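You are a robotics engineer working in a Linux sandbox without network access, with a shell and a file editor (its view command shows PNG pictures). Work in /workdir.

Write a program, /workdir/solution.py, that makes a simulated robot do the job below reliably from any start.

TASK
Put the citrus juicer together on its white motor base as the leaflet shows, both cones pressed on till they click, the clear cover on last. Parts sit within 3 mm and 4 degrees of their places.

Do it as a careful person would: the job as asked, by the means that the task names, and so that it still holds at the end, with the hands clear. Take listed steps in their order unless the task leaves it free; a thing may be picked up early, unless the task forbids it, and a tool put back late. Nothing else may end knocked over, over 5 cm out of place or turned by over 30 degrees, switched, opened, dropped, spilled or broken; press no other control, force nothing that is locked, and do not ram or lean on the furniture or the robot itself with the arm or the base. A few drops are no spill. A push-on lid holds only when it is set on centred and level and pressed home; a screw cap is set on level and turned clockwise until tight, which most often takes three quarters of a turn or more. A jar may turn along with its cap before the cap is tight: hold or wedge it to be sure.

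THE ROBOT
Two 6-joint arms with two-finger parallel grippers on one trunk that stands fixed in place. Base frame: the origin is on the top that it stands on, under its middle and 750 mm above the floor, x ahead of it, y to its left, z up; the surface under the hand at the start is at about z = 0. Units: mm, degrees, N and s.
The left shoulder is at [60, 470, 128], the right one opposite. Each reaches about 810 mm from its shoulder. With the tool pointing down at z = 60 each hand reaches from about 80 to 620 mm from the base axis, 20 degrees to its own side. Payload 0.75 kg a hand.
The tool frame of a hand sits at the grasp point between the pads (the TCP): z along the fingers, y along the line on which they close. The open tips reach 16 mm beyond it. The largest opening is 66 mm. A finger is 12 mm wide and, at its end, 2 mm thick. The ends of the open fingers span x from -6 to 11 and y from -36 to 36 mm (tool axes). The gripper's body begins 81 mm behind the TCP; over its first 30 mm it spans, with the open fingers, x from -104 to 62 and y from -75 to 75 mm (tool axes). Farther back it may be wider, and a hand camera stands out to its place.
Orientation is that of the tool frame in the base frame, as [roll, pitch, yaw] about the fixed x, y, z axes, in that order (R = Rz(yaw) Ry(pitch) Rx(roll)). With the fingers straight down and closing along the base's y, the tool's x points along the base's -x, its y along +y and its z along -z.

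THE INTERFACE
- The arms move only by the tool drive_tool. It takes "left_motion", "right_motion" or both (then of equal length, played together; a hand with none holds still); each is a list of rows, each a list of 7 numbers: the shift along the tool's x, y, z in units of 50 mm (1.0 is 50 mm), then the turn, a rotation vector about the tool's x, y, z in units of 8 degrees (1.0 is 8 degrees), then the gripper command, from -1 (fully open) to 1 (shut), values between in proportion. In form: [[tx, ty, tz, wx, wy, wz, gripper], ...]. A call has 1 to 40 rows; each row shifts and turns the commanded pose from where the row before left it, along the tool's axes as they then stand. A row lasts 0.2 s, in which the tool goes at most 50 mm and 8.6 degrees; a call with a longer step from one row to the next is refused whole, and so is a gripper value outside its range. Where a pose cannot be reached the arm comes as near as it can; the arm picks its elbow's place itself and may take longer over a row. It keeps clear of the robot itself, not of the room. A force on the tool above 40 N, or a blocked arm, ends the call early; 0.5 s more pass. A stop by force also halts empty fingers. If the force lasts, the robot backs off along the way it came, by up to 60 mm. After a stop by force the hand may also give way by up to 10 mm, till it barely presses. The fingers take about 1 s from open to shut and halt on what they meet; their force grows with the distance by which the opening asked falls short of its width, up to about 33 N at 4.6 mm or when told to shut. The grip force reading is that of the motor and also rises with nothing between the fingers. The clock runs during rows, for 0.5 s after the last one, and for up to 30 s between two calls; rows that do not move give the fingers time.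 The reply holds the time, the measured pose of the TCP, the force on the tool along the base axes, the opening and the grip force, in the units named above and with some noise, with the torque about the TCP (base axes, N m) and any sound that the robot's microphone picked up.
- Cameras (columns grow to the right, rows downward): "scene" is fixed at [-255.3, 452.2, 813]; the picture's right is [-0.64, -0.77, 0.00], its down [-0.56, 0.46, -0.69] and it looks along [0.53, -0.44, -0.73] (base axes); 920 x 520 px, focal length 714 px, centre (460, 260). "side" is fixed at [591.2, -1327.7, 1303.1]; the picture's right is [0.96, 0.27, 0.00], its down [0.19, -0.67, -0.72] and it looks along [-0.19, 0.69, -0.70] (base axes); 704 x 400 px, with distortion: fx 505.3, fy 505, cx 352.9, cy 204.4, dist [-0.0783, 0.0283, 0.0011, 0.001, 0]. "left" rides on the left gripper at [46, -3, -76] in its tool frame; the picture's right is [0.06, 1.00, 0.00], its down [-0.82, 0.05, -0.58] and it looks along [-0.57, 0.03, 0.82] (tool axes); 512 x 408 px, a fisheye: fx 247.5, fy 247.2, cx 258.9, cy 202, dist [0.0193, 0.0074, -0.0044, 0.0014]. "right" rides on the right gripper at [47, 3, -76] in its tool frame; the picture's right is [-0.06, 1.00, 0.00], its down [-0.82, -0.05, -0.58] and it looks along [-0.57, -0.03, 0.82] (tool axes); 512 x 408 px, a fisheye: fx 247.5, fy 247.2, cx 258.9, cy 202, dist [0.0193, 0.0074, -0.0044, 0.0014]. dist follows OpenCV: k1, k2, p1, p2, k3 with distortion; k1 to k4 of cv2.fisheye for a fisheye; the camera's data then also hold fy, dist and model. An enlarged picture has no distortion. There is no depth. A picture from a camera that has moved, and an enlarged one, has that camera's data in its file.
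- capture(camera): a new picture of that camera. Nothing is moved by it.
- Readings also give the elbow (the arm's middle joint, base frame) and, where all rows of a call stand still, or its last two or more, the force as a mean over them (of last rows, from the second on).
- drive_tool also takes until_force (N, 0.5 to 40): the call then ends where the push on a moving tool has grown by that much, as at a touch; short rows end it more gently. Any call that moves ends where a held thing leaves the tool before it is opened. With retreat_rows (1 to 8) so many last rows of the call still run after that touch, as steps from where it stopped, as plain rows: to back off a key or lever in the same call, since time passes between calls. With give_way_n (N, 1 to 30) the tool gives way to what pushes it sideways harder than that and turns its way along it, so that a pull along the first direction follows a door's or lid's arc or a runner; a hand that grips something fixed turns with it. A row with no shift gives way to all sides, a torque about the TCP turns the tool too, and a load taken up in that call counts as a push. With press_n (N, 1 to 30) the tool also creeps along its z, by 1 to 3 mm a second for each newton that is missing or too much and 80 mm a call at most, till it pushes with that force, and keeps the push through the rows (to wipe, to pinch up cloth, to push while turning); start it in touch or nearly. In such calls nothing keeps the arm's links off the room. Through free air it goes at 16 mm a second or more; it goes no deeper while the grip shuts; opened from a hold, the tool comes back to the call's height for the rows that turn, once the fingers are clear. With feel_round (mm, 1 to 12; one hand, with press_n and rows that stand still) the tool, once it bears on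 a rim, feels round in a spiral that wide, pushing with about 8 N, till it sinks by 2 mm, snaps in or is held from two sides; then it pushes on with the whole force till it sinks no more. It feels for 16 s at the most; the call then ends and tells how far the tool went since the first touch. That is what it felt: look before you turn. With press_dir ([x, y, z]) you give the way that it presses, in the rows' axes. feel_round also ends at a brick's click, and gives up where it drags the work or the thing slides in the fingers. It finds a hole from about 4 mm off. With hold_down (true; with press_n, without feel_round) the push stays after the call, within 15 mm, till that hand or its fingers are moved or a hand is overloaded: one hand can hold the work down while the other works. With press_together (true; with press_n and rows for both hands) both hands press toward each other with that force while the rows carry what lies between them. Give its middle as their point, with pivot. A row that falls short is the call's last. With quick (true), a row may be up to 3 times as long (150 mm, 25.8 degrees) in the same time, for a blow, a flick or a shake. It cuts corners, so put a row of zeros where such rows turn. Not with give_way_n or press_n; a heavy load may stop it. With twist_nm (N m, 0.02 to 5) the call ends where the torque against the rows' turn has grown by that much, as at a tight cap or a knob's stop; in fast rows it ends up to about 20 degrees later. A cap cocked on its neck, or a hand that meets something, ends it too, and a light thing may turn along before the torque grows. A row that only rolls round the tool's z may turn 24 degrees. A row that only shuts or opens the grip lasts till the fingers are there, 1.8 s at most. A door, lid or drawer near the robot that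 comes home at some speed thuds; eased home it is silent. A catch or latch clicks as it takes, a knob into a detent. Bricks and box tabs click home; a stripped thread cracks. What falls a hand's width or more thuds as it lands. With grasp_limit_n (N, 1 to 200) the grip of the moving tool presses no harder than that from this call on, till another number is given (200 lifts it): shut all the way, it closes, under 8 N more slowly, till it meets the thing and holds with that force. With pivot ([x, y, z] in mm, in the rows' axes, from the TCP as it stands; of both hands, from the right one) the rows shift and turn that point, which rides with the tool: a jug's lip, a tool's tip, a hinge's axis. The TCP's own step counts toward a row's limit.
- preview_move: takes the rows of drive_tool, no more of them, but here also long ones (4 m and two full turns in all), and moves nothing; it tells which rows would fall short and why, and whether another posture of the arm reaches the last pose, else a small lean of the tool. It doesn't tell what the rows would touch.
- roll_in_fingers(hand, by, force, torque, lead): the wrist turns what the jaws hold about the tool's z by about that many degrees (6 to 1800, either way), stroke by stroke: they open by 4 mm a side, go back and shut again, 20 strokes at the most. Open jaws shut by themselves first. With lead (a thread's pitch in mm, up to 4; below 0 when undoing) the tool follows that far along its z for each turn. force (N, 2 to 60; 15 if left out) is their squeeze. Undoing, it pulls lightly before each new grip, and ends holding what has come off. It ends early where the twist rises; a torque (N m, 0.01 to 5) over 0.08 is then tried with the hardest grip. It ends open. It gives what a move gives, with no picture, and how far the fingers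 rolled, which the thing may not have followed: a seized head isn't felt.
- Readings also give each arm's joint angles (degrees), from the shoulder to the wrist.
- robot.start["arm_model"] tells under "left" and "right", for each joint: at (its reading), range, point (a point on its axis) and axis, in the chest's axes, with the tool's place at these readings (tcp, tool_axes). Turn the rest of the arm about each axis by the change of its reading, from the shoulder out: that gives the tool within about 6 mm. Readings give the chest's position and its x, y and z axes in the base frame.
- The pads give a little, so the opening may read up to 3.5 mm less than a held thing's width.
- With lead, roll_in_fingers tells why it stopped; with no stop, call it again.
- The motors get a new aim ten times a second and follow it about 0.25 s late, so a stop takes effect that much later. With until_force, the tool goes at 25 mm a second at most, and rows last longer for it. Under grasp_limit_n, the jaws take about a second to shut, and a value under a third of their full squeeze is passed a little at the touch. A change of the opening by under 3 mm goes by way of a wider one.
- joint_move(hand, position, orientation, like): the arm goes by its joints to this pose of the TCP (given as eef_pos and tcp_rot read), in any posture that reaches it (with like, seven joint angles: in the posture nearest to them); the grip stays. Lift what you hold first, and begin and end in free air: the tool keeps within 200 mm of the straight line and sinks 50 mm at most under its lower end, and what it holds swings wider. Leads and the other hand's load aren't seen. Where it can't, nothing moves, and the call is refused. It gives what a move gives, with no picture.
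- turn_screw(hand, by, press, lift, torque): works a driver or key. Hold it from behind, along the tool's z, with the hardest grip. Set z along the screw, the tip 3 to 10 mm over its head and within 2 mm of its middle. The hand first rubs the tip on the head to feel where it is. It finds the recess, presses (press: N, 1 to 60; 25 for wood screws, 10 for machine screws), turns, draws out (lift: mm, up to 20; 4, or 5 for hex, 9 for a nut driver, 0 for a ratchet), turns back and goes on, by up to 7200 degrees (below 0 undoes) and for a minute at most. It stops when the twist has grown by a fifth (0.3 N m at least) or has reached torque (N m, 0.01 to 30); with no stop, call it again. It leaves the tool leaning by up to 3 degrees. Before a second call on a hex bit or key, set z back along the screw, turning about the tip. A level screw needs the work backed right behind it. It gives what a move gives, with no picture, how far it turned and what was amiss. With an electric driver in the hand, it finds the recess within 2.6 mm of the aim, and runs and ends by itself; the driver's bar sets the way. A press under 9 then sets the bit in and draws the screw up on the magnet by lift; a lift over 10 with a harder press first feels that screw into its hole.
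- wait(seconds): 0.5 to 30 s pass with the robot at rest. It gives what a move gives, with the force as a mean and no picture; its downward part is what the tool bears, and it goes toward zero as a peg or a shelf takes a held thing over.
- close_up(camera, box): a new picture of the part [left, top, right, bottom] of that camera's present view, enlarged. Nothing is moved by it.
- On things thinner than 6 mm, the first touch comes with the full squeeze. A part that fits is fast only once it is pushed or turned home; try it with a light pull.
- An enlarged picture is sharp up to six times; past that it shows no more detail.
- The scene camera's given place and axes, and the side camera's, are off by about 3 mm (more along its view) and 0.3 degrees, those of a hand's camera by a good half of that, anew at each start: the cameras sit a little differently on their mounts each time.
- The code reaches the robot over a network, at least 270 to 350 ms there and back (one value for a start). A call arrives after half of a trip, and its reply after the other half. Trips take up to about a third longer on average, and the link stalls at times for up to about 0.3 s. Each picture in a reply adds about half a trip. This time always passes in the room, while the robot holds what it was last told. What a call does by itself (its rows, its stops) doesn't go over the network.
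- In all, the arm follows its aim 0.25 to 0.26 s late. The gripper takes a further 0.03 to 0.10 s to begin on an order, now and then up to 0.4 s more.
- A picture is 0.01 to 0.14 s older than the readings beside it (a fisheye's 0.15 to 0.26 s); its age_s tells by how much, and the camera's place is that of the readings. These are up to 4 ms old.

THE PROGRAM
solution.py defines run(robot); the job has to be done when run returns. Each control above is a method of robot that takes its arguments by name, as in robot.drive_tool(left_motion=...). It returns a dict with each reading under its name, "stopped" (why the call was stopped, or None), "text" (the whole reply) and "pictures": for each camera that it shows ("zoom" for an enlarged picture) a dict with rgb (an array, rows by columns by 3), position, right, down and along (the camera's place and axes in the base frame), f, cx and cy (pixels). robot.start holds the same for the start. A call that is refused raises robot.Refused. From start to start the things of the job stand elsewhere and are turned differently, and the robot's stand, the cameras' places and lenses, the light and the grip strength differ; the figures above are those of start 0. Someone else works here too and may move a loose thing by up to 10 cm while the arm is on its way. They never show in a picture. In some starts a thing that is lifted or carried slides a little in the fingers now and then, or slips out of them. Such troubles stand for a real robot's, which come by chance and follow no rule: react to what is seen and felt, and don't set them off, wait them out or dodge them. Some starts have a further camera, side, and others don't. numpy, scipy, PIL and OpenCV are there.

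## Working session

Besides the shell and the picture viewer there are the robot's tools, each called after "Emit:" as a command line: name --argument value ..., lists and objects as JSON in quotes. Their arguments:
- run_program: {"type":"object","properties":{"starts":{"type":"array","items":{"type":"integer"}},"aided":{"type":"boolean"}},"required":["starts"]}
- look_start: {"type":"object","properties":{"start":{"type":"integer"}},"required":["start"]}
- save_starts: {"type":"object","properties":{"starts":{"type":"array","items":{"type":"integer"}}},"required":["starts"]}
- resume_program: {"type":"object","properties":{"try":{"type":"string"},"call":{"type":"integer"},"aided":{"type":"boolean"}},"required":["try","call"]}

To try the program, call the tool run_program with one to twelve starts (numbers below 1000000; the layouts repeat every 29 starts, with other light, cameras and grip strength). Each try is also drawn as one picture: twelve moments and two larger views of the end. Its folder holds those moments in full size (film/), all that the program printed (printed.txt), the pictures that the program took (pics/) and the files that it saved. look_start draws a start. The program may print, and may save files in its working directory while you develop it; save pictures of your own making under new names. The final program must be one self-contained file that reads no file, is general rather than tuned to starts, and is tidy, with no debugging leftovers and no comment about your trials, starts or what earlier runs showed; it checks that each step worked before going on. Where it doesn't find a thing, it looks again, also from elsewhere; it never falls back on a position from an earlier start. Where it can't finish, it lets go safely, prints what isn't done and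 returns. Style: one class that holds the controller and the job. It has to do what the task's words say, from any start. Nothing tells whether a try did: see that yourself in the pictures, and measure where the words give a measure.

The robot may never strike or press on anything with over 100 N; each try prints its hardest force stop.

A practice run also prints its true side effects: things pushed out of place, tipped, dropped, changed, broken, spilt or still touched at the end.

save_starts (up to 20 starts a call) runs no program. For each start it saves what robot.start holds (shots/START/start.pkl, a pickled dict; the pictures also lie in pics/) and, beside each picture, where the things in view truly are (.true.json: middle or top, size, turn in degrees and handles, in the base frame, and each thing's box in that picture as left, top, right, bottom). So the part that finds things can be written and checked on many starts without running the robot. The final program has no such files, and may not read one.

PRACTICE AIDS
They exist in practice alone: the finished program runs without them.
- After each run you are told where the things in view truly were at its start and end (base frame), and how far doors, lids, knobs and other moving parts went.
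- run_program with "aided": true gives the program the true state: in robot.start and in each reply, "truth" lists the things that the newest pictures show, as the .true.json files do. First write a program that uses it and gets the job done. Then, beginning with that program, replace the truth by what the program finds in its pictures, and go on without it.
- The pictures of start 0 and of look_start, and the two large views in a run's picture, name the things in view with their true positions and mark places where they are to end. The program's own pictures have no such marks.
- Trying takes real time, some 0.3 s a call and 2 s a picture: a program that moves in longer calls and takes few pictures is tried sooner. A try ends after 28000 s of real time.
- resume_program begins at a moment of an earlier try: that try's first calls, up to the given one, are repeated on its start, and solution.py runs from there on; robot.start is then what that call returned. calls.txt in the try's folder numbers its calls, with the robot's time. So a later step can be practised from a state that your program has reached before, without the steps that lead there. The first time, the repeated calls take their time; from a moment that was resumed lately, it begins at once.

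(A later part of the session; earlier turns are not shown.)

View /workdir/pics/scenes_0.png

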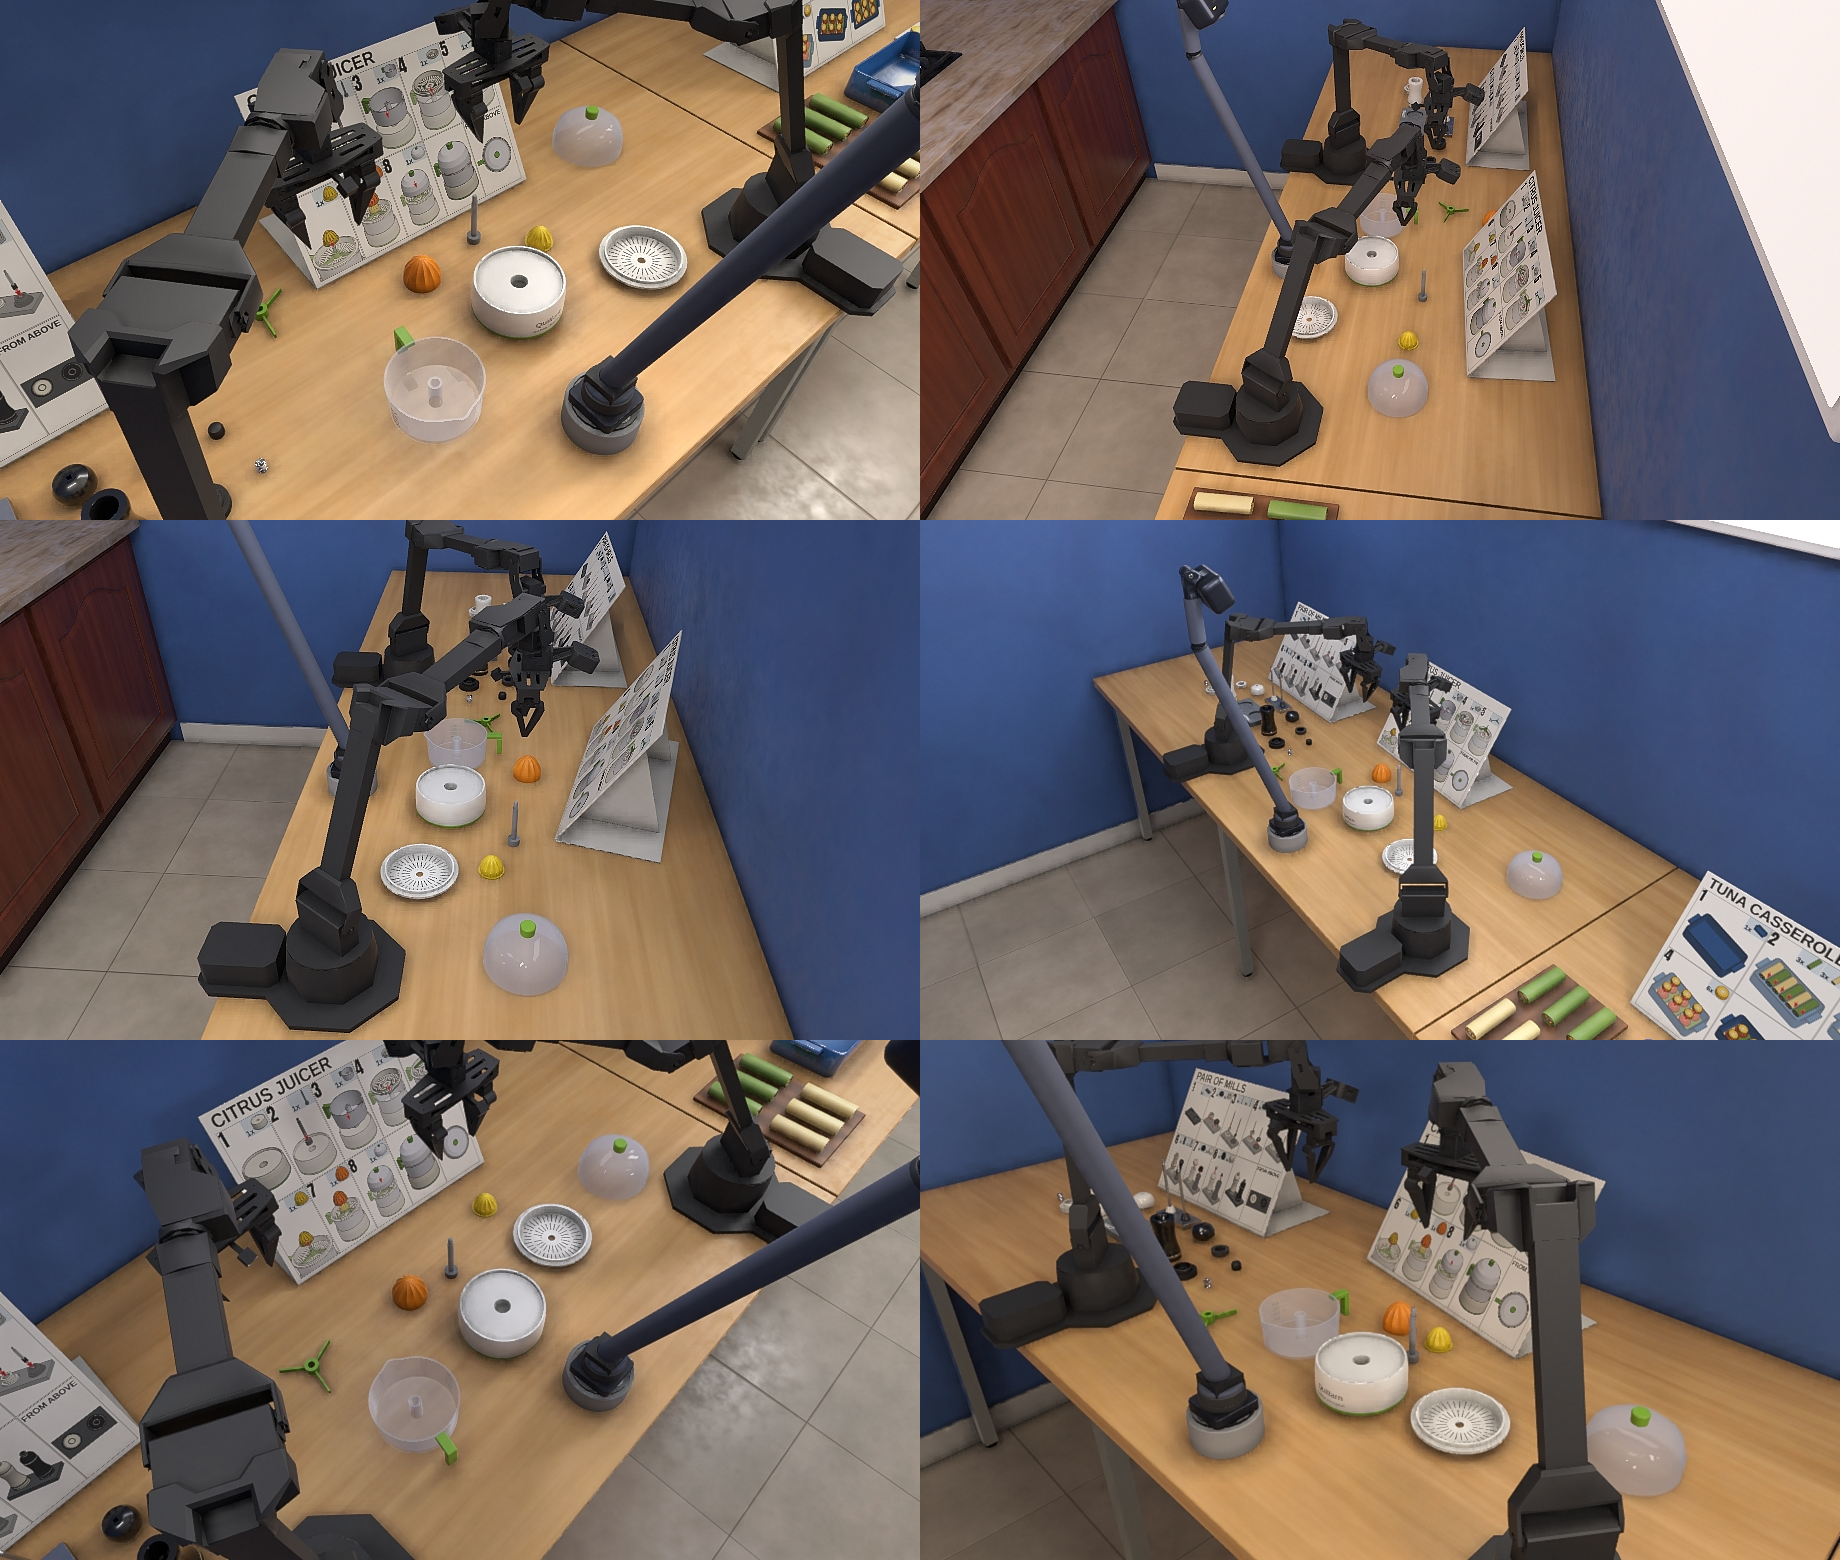

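View /workdir/pics/scenes_24.png

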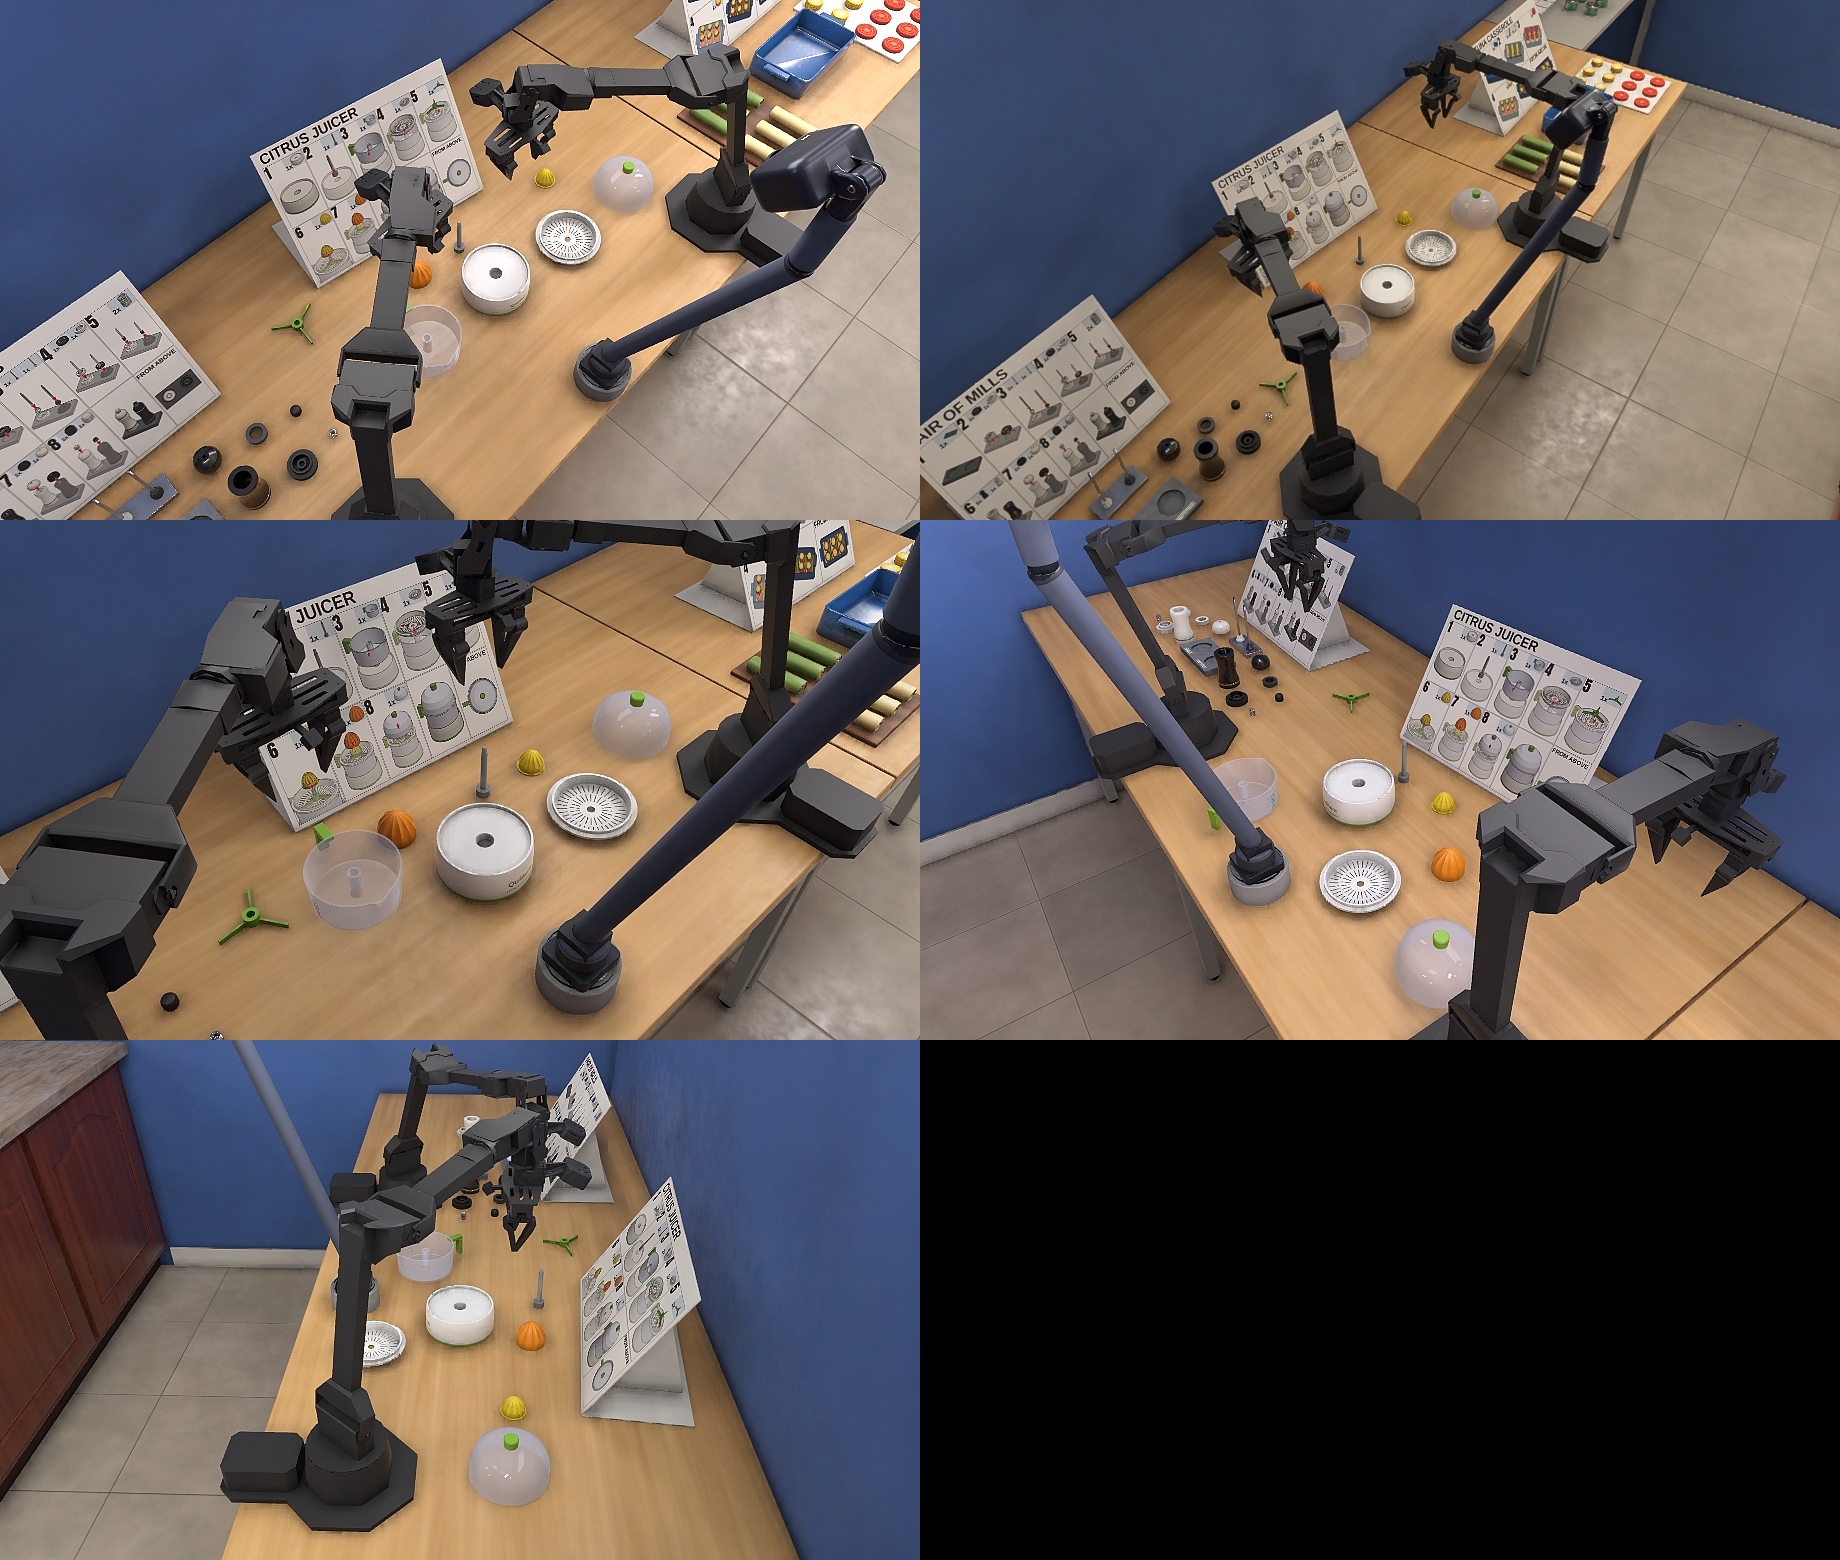

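```bash
cd /workdir; cat > solution.py <<'EOF'
import numpy as np
from PIL import Image
def run(robot):
    print([m for m in dir(robot) if not m.startswith('_')])
    tr = robot.start.get('truth')
    print(type(tr)); print(tr)
    boxes = {'leaf':[470,75,730,310],'leafA':[490,85,630,200],'leafB':[590,110,730,230],'leafC':[475,160,615,270],'leafD':[570,190,710,300],
      'base':[390,215,510,315],'str':[390,320,490,400],'cones':[490,260,570,370],'cover':[465,390,565,495],'jug':[275,225,375,320],'sweep':[400,155,460,200],'spin':[465,210,505,270]}
    for k,b in boxes.items():
        r = robot.close_up(camera='scene', box=b)
        p = r['pictures']['zoom']
        print(k, p['rgb'].shape, {a:v for a,v in p.items() if a!='rgb'}, r.get('clock'))
        Image.fromarray(p['rgb']).save(f'z_{k}.png')
    print(r['text'])
EOF
```

```text
(no output)
```

Emit:
run_program --starts '[27]' --aided true

```text
start 27: the program ran to its end; ended at 10 s after 12 calls; force stops 0; side effects: none; picture: runs/003_start27/film.png
truly, at the start (base frame, mm): juicer motor base middle [247.0, 71.0, 29.0], turned -90.0 degrees; drive spindle middle [359.0, 78.0, 48.0], turned 82.0 degrees; juicer jug middle [56.0, 192.0, 30.0], turned 29.0 degrees; pulp strainer middle [134.0, -102.0, 11.0], turned 92.0 degrees; pulp sweep middle [446.0, 385.0, 8.0], turned -2.0 degrees; juicer cover middle [137.0, -302.0, 40.0], turned -6.0 degrees; small juicing cone middle [373.0, -29.0, 17.0], turned 66.0 degrees; large juicing cone middle [277.0, -158.0, 24.0], turned 143.0 degrees; pepper mill knob middle [298.0, 490.0, 9.0], turned 90.0 degrees; mill spring middle [218.0, 470.0, 8.0], turned 90.0 degrees; spinach cannelloni middle [162.0, -622.0, 22.0], turned -91.0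 degrees; pepper grinder ring middle [313.0, 565.0, 7.0], turned 90.0 degrees; pepper mill foot middle [213.0, 543.0, 10.0], turned 90.0 degrees; pepper mill body middle [233.0, 630.0, 44.0], turned 90.0 degrees; spinach cannelloni middle [162.0, -684.0, 22.0], turned -88.0 degrees; pepper mill head middle [333.0, 653.0, 17.0], turned -90.0 degrees
truly, at the end (base frame, mm): juicer motor base middle [247.0, 71.0, 29.0], turned -90.0 degrees; drive spindle middle [359.0, 78.0, 48.0], turned 82.0 degrees; juicer jug middle [56.0, 192.0, 30.0], turned 29.0 degrees; pulp strainer middle [134.0, -102.0, 11.0], turned 92.0 degrees; pulp sweep middle [446.0, 385.0, 8.0], turned -2.0 degrees; juicer cover middle [137.0, -302.0, 40.0], turned -6.0 degrees; small juicing cone middle [373.0, -29.0, 17.0], turned 66.0 degrees; large juicing cone middle [277.0, -158.0, 24.0], turned 143.0 degrees; pepper mill knob middle [298.0, 490.0, 9.0], turned 90.0 degrees; mill spring middle [218.0, 470.0, 8.0], turned 90.0 degrees; spinach cannelloni middle [162.0, -622.0, 22.0], turned -91.0 degrees; pepper grinder ring middle [313.0, 565.0, 7.0], turned 90.0 degrees; pepper mill foot middle [213.0, 543.0, 10.0], turned 90.0 degrees; pepper mill body middle [233.0, 630.0, 44.0], turned 90.0 degrees; spinach cannelloni middle [162.0, -684.0, 22.0], turned -88.0 degrees; pepper mill head middle [333.0, 653.0, 17.0], turned -90.0 degrees
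16, -0.7698]), 'along': array([ 0.4437,  0.629 , -0.6383]), 'f': 2727.4, 'cx': -406.7, 'cy': 650.0, 'age_s': 0.06} None
leafC (520, 920, 3) {'position': array([-243.5, -695.9,  809.8]), 'right': array([ 0.8171, -0.5764,  0.    ]), 'down': array([-0.368 , -0.5216, -0.7698]), 'along': array([ 0.4437,  0.629 , -0.6383]), 'f': 2975.3, 'cx': 58.2, 'cy': 472.7, 'age_s': 0.09} None
leafD (520, 920, 3) {'position': array([-243.5, -695.9,  809.8]), 'right': array([ 0.8171, -0.5764,  0.    ]), 'down': array([-0.368 , -0.5216, -0.7698]), 'along': array([ 0.4437,  0.629 , -0.6383]), 'f': 2975.3, 'cx': -390.9, 'cy': 330.9, 'age_s': 0.053} None
base (520, 920, 3) {'position': array([-243.5, -695.9,  809.8]), 'right': array([ 0.8171, -0.5764,  0.    ]), 'down': array([-0.368 , -0.5216, -0.7698]), 'along': array([ 0.4437,  0.629 , -0.6383]), 'f': 3272.8, 'cx': 512.0, 'cy': 234.0, 'age_s': 0.102} None
str (520, 920, 3) {'position': array([-243.5, -695.9,  809.8]), 'right': array([ 0.8171, -0.5764,  0.    ]), 'down': array([-0.368 , -0.5216, -0.7698]), 'along': array([ 0.4437,  0.629 , -0.6383]), 'f': 4091.0, 'cx': 590.0, 'cy': -390.0, 'age_s': 0.095} None
cones (520, 920, 3) {'position': array([-243.5, -695.9,  809.8]), 'right': array([ 0.8171, -0.5764,  0.    ]), 'down': array([-0.368 , -0.5216, -0.7698]), 'along': array([ 0.4437,  0.629 , -0.6383]), 'f': 2975.3, 'cx': 129.1, 'cy': 0.0, 'age_s': 0.095} None
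cover (520, 920, 3) {'position': array([-243.5, -695.9,  809.8]), 'right': array([ 0.8171, -0.5764,  0.    ]), 'down': array([-0.368 , -0.5216, -0.7698]), 'along': array([ 0.4437,  0.629 , -0.6383]), 'f': 3117.0, 'cx': 187.6, 'cy': -643.8, 'age_s': 0.067} None
jug (520, 920, 3) {'position': array([-243.5, -695.9,  809.8]), 'right': array([ 0.8171, -0.5764,  0.    ]), 'down': array([-0.368 , -0.5216, -0.7698]), 'along': array([ 0.4437,  0.629 , -0.6383]), 'f': 3445.1, 'cx': 1198.9, 'cy': 191.6, 'age_s': 0.087} None
sweep (520, 920, 3) {'position': array([-243.5, -695.9,  809.8]), 'right': array([ 0.8171, -0.5764,  0.    ]), 'down': array([-0.368 , -0.5216, -0.7698]), 'along': array([ 0.4437,  0.629 , -0.6383]), 'f': 7272.9, 'cx': 806.7, 'cy': 1213.3, 'age_s': 0.08} None
spin (520, 920, 3) {'position': array([-243.5, -695.9,  809.8]), 'right': array([ 0.8171, -0.5764,  0.    ]), 'down': array([-0.368 , -0.5216, -0.7698]), 'along': array([ 0.4437,  0.629 , -0.6383]), 'f': 5454.7, 'cx': 243.3, 'cy': 433.3, 'age_s': 0.076} None
8.67 times; it has an f, cx and cy of its own
```

```bash
cd /workdir; ls runs/003_start27 runs/003_start27/*/; head -c 3500 runs/003_start27/printed.txt; cat runs/003_start27/calls.txt
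```

```text
runs/003_start27:
calls.txt
film
film.png
pics
printed.txt
solution.py
z_base.png
z_cones.png
z_cover.png
z_jug.png
z_leaf.png
z_leafA.png
z_leafB.png
z_leafC.png
z_leafD.png
z_spin.png
z_str.png
z_sweep.png

runs/003_start27/film/:
00_0s.png
01_0s.png
02_0s.png
03_6s.png
04_6s.png
05_6s.png
06_6s.png
07_6s.png
08_6s.png
09_10s.png
10_10s.png
11_10s.png

runs/003_start27/pics/:
000_left.json
000_left.png
000_right.json
000_right.png
000_scene.json
000_scene.png
000_side.json
000_side.png
001_zoom.json
001_zoom.png
002_zoom.json
002_zoom.png
003_zoom.json
003_zoom.png
004_zoom.json
004_zoom.png
005_zoom.json
005_zoom.png
006_zoom.json
006_zoom.png
007_zoom.json
007_zoom.png
009_zoom.json
009_zoom.png
010_zoom.json
010_zoom.png
011_zoom.json
011_zoom.png
012_zoom.json
012_zoom.png
013_zoom.json
013_zoom.png
['Refused', 'start']
<class 'list'>
[{'name': 'juicer motor base', 'centre': [247.0, 71.0, 29.0], 'size': [136.0, 136.0, 58.0], 'yaw': -90.0, 'tilt': 0, 'foot_top_z': [0.0, 58.0]}, {'name': 'drive spindle', 'centre': [359.0, 78.0, 48.0], 'size': [23.0, 23.0, 97.0], 'yaw': 82.0, 'tilt': 0, 'foot_top_z': [0.0, 97.0]}, {'name': 'juicer jug', 'centre': [56.0, 192.0, 30.0], 'size': [161.0, 129.0, 60.0], 'yaw': 29.0, 'tilt': 0, 'foot_top_z': [0.0, 60.0]}, {'name': 'pulp strainer', 'centre': [134.0, -102.0, 11.0], 'size': [135.0, 135.0, 22.0], 'yaw': 92.0, 'tilt': 0, 'foot_top_z': [0.0, 22.0]}, {'name': 'pulp sweep', 'centre': [446.0, 385.0, 8.0], 'size': [78.0, 90.0, 15.0], 'yaw': -2.0, 'tilt': 0, 'foot_top_z': [0.0, 15.0]}, {'name': 'juicer cover', 'centre': [137.0, -302.0, 40.0], 'size': [130.0, 130.0, 80.0], 'yaw': -6.0, 'tilt': 0, 'foot_top_z': [0.0, 80.0]}, {'name': 'small juicing cone', 'centre': [373.0, -29.0, 17.0], 'size': [46.0, 44.0, 34.0], 'yaw': 66.0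, 'tilt': 0, 'foot_top_z': [0.0, 34.0]}, {'name': 'large juicing cone', 'centre': [277.0, -158.0, 24.0], 'size': [58.0, 58.0, 48.0], 'yaw': 143.0, 'tilt': 0, 'foot_top_z': [0.0, 48.0]}, {'name': 'pepper mill knob', 'centre': [298.0, 490.0, 9.0], 'size': [20.0, 20.0, 17.0], 'yaw': 90.0, 'tilt': 0, 'foot_top_z': [0.0, 17.0]}, {'name': 'mill spring', 'centre': [218.0, 470.0, 8.0], 'size': [13.0, 13.0, 16.0], 'yaw': 90.0, 'tilt': 0, 'foot_top_z': [0.0, 16.0]}, {'name': 'spinach cannelloni', 'centre': [162.0, -622.0, 22.0], 'size': [31.0, 105.0, 24.0], 'yaw': -91.0, 'tilt': 0, 'foot_top_z': [10.0, 34.0]}, {'name': 'pepper grinder ring', 'centre': [313.0, 565.0, 7.0], 'size': [37.0, 37.0, 14.0], 'yaw': 90.0, 'tilt': 0, 'foot_top_z': [0.0, 14.0]}, {'name': 'pepper mill foot', 'centre': [213.0, 543.0, 10.0], 'size': [52.0, 52.0, 19.0], 'yaw': 90.0, 'tilt': 0, 'foot_top_z': [0.0, 19.0]}, {'name': 'pepper mill body', 'centre': [233.0, 630.0, 44.0], 'size': [52.0, 52.0, 88.0], 'yaw': 90.0, 'tilt': 0, 'foot_top_z': [0.0, 88.0]}, {'name': 'spinach cannelloni', 'centre': [162.0, -684.0, 22.0], 'size': [31.0, 105.0, 24.0], 'yaw': -88.0, 'tilt': 0, 'foot_top_z': [10.0, 34.0]}, {'name': 'pepper mill head', 'centre': [333.0, 653.0, 17.0], 'size': [48.0, 48.0, 34.0], 'yaw': -90.0, 'tilt': 0, 'foot_top_z': [0.0, 34.0]}]
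leaf (520, 920, 3) {'position': array([-243.5, -695.9,  809.8]), 'right': array([ 0.8171, -0.5764,  0.    ]), 'down': array([-0.368 , -0.5216, -0.7698]), 'along': array([ 0.4437,  0.629 , -0.6383]), 'f': 1392.7, 'cx': 150.2, 'cy': 409.4, 'age_s': 0.055} None
leafA (520, 920, 3) {'position': array([-243.5, -695.9,  809.8]), 'right': array([ 0.8171, -0.5764,  0.    ]), 'down': array([-0.368 , -0.5216, -0.7698]), 'along': array([ 0.4437,  0.629 , -0.6383]), 'f': 2845.9, 'cx': 7.8, 'cy': 791.3, 'age_s': 0.058} None
leafB (520, 920, 3) {'position': array([-243.5, -695.9,  809.8]), 'right': array([ 0.8171, -0.5764,  0.    ]), 'down': array([-0.368 , -0.5216, -0.7698]), 'along': array([ 0.4437,  0.629 , -0.6383]), 'f': 2727.4, 'cx': -406.7, 'cy': 650.0, 'age_s': 0.06} None
leafC (520, 920, 3) {'position': array([-243.5, -695.9,  809.8]), 'right': array([ 0.8171, -0.5764,  0.    ]), 'down': array([-0.368 , -0.5216, -0.7698]), 'along': array([ 0.4437,  0.629 , -0.6383]), 'f': 2975.3, 'cx': 58.2, 'cy': 472.7, 'age_s': 0.09} None
leafD (520, 920, 3) {'position': array([-243.5, -695.9,  809.8]), 'right': array([ 0.8171, -0.5764,  0.    ]), 'down': array([-0.368 , -0.5216, -0.7698]), 'along': array([ 1 0.3 s close_up
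2 1.1 s close_up
3 2.0 s close_up
4 2.8 s close_up
5 3.7 s close_up
6 4.5 s close_up
7 5.4 s close_up
8 6.2 s close_up
9 7.0 s close_up
10 7.8 s close_up
11 8.7 s close_up
12 9.6 s close_up
```

View /workdir/runs/003_start27/film.png

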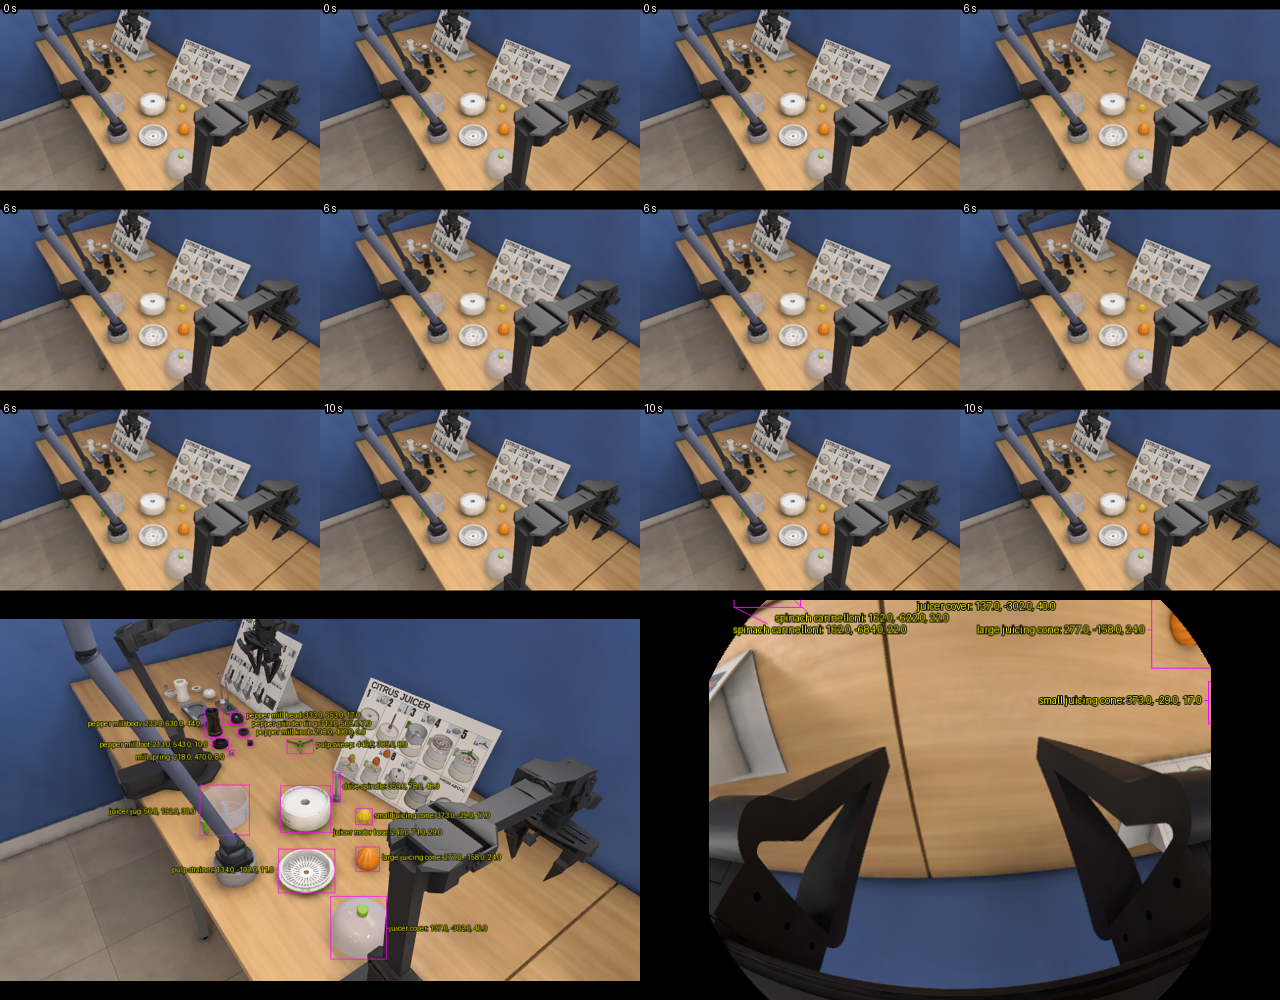

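```bash
cd /workdir/runs/003_start27; python3 -c "
from PIL import Image
def m(ns,o):
    W=Image.new('RGB',(1840,520*((len(ns)+1)//2)))
    for j,n in enumerate(ns): W.paste(Image.open(f'z_{n}.png'),((j%2)*920,(j//2)*520))
    W.save(o)
m(['leafA','leafB','leafC','leafD'],'/workdir/pics/a.png')
m(['base','str','cones','cover','sweep','spin'],'/workdir/pics/b.png')
"
```

```text
(no output)
```

View /workdir/pics/a.png

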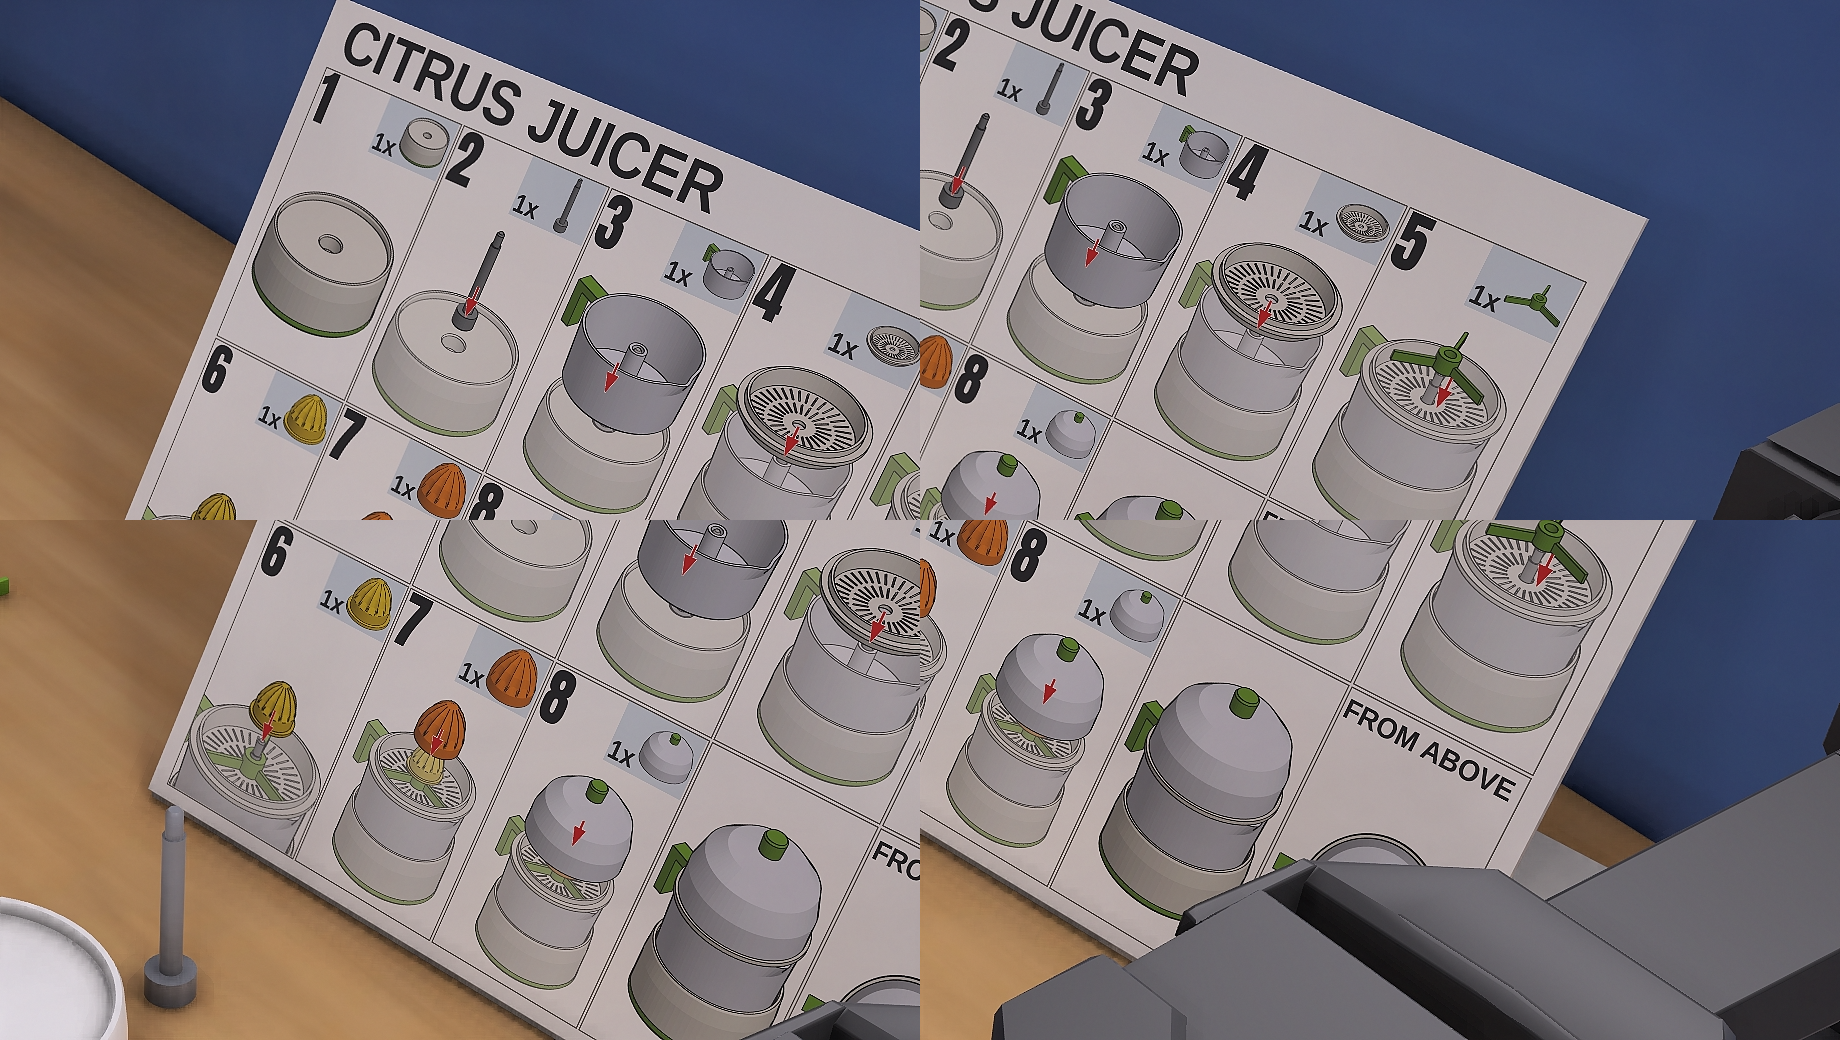

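View /workdir/pics/b.png

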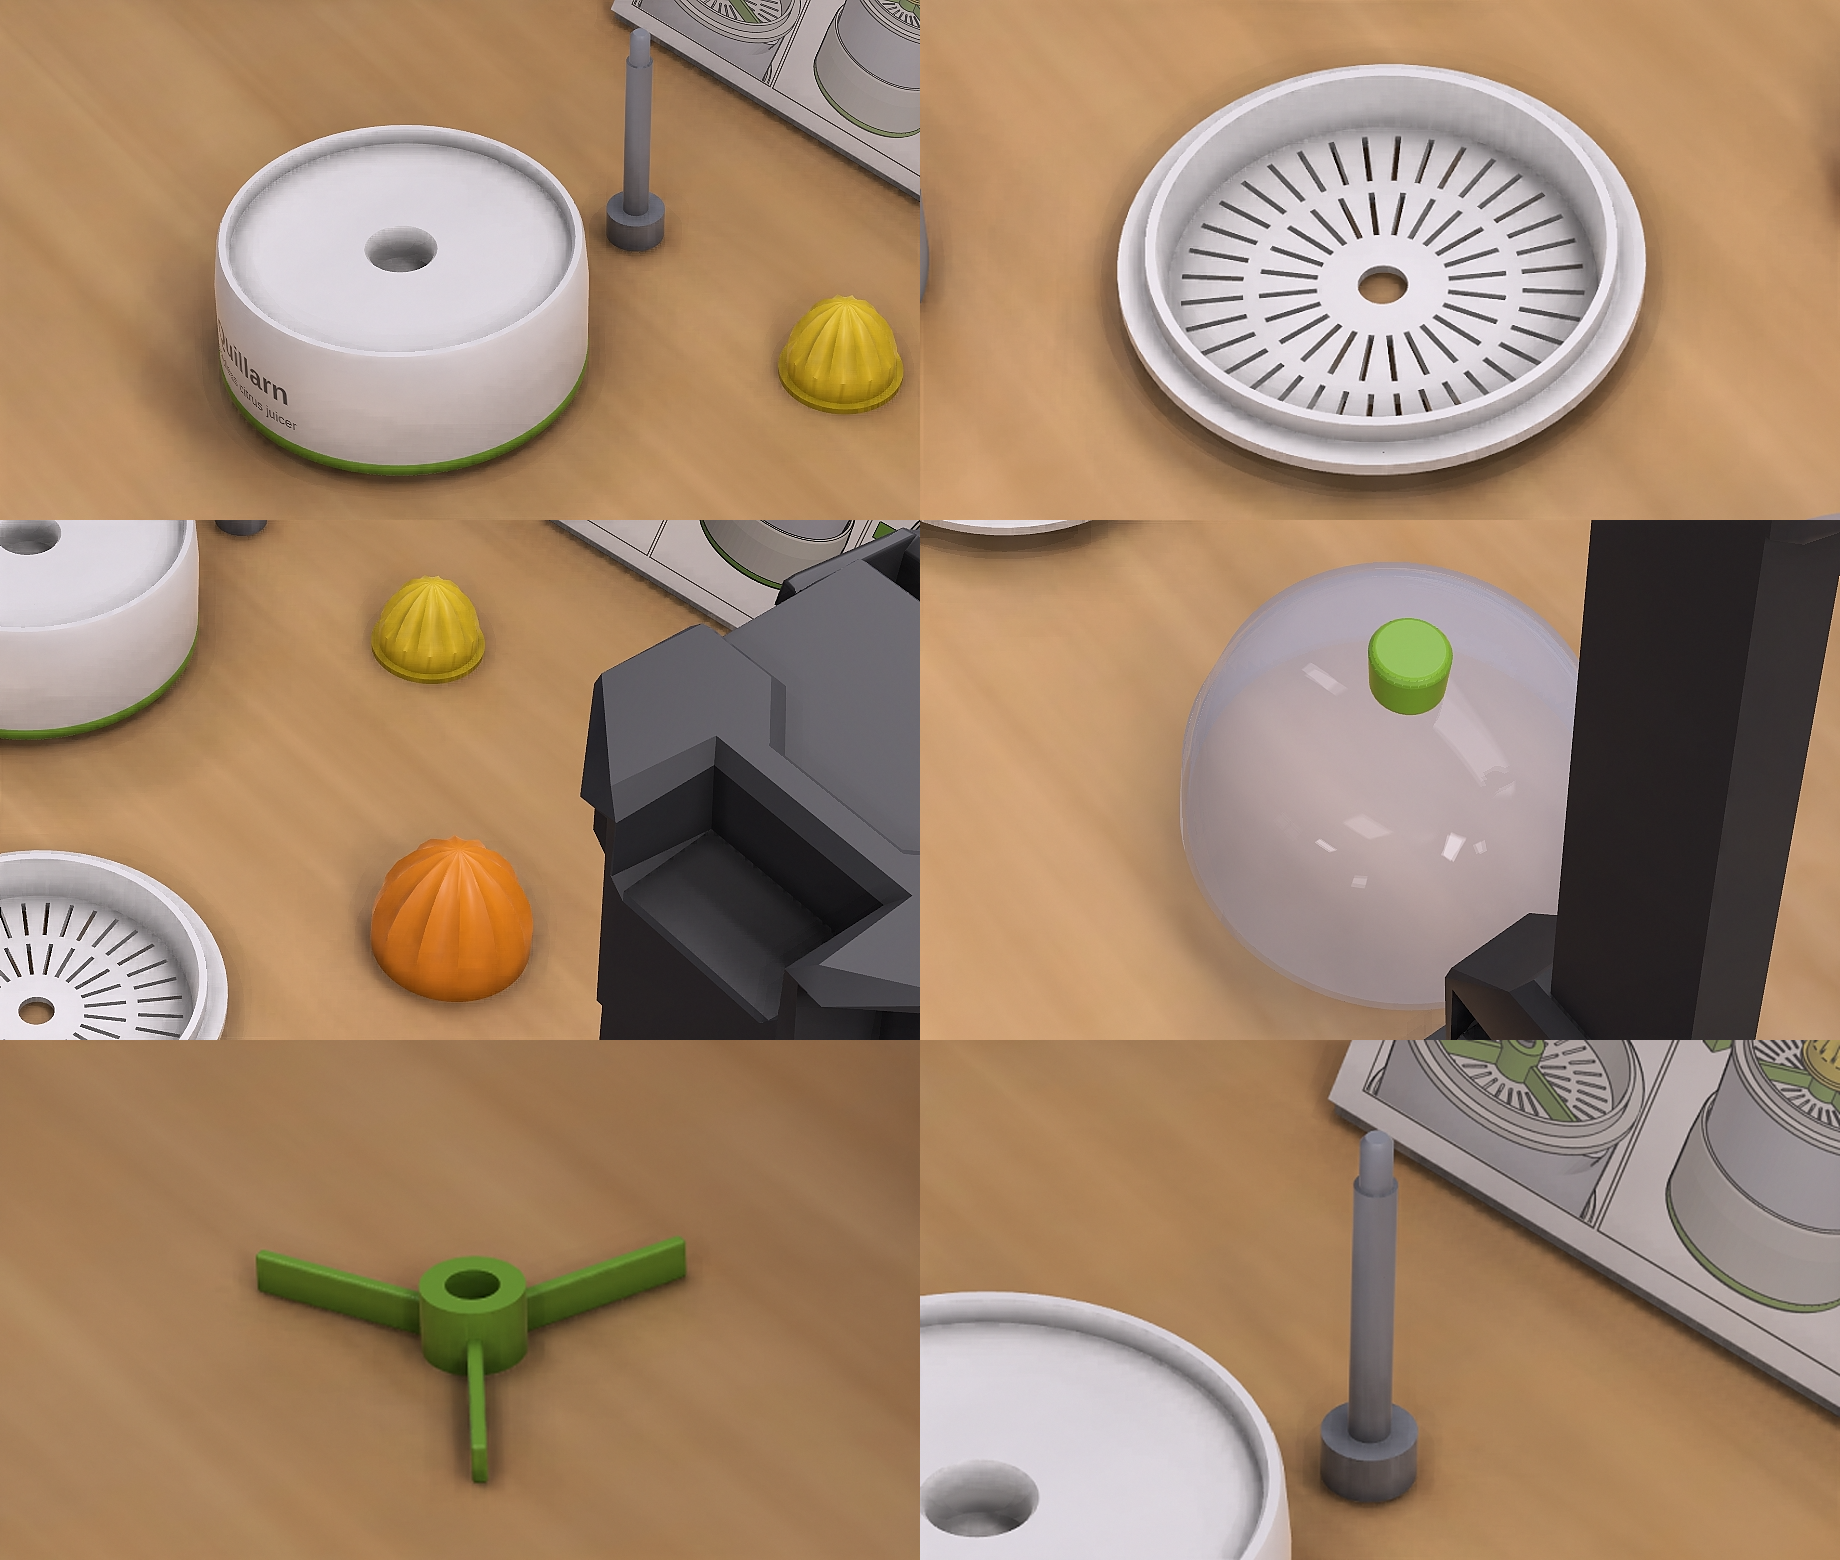

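```bash
cd /workdir; cat > solution.py <<'EOF'
import numpy as np, time, os, sys
from scipy.spatial.transform import Rotation as Rot
def run(robot):
    print(os.getcwd(), os.path.exists('/workdir/shots'), sys.version)
    def show(tag, r, t0):
        print(tag, 'real %.1f cpu %.1f'%(time.time()-t0, time.process_time()), r.get('clock'), r.get('right_eef_pos'), r.get('right_tcp_rot'), r.get('right_contact_force'), r.get('right_opening'), r.get('right_gripper_force'), r['stopped'], list(r.get('pictures',{}).keys()))
    t0=time.time(); r = robot.drive_tool(right_motion=[[0,0,0,0,0,0,-1]]*2); show('still',r,t0); print(r['text']); print(r.keys())
    t0=time.time(); r = robot.drive_tool(right_motion=[[0,0,0,0,0,0,-1]]*2); show('still',r,t0)
    t0=time.time(); r = robot.drive_tool(right_motion=[[0.5,0,0,0,0,0,-1]]*4); show('x-100',r,t0)
    t0=time.time(); r = robot.wait(seconds=0.5); show('wait',r,t0)
    for d in (2,2,2,-2,-2,-2,-2):
        t0=time.time(); r = robot.drive_tool(right_motion=[[0,d/50,0,0,0,0,-1]]); show('y%d'%d,r,t0)
    for d in (2,2,2,-2,-2,-2,-2):
        t0=time.time(); r = robot.drive_tool(right_motion=[[0,0,d/50,0,0,0,-1]]); show('z%d'%d,r,t0)
    t0=time.time(); r = robot.capture(camera='right'); show('cap',r,t0); print(r['text']); print(r.keys())
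    t0=time.time(); r = robot.close_up(camera='right', box=[130,0,386,204]); show('zoom',r,t0); print(r['text']); print({k:v for k,v in r['pictures']['zoom'].items() if k!='rgb'}, r['pictures']['zoom']['rgb'].shape)
    t0=time.time(); r = robot.close_up(camera='right', box=[0,0,128,102]); show('zoom',r,t0); print(r['text']); print({k:v for k,v in r['pictures']['zoom'].items() if k!='rgb'}, r['pictures']['zoom']['rgb'].shape)
    t0=time.time(); r = robot.preview_move(right_motion=[[0,8,0,0,0,0,-1]]); show('prev',r,t0); print(r['text'], r.keys())
    t0=time.time(); r = robot.preview_move(right_motion=[[0,0,0,0,0,20,-1]]); show('prev',r,t0); print(r['text'], r.keys())
    t0=time.time(); r = robot.drive_tool(right_motion=[[0,0,0,0,0,0,1]]); show('shut',r,t0)
    t0=time.time(); r = robot.drive_tool(right_motion=[[0,0,0,0,0,0,0]]); show('half',r,t0)
    t0=time.time(); r = robot.joint_move(hand='right', position=[250,-150,230], orientation=[180,0,180]); show('jm',r,t0); print(r['text'])
EOF
```

```text
(no output)
```

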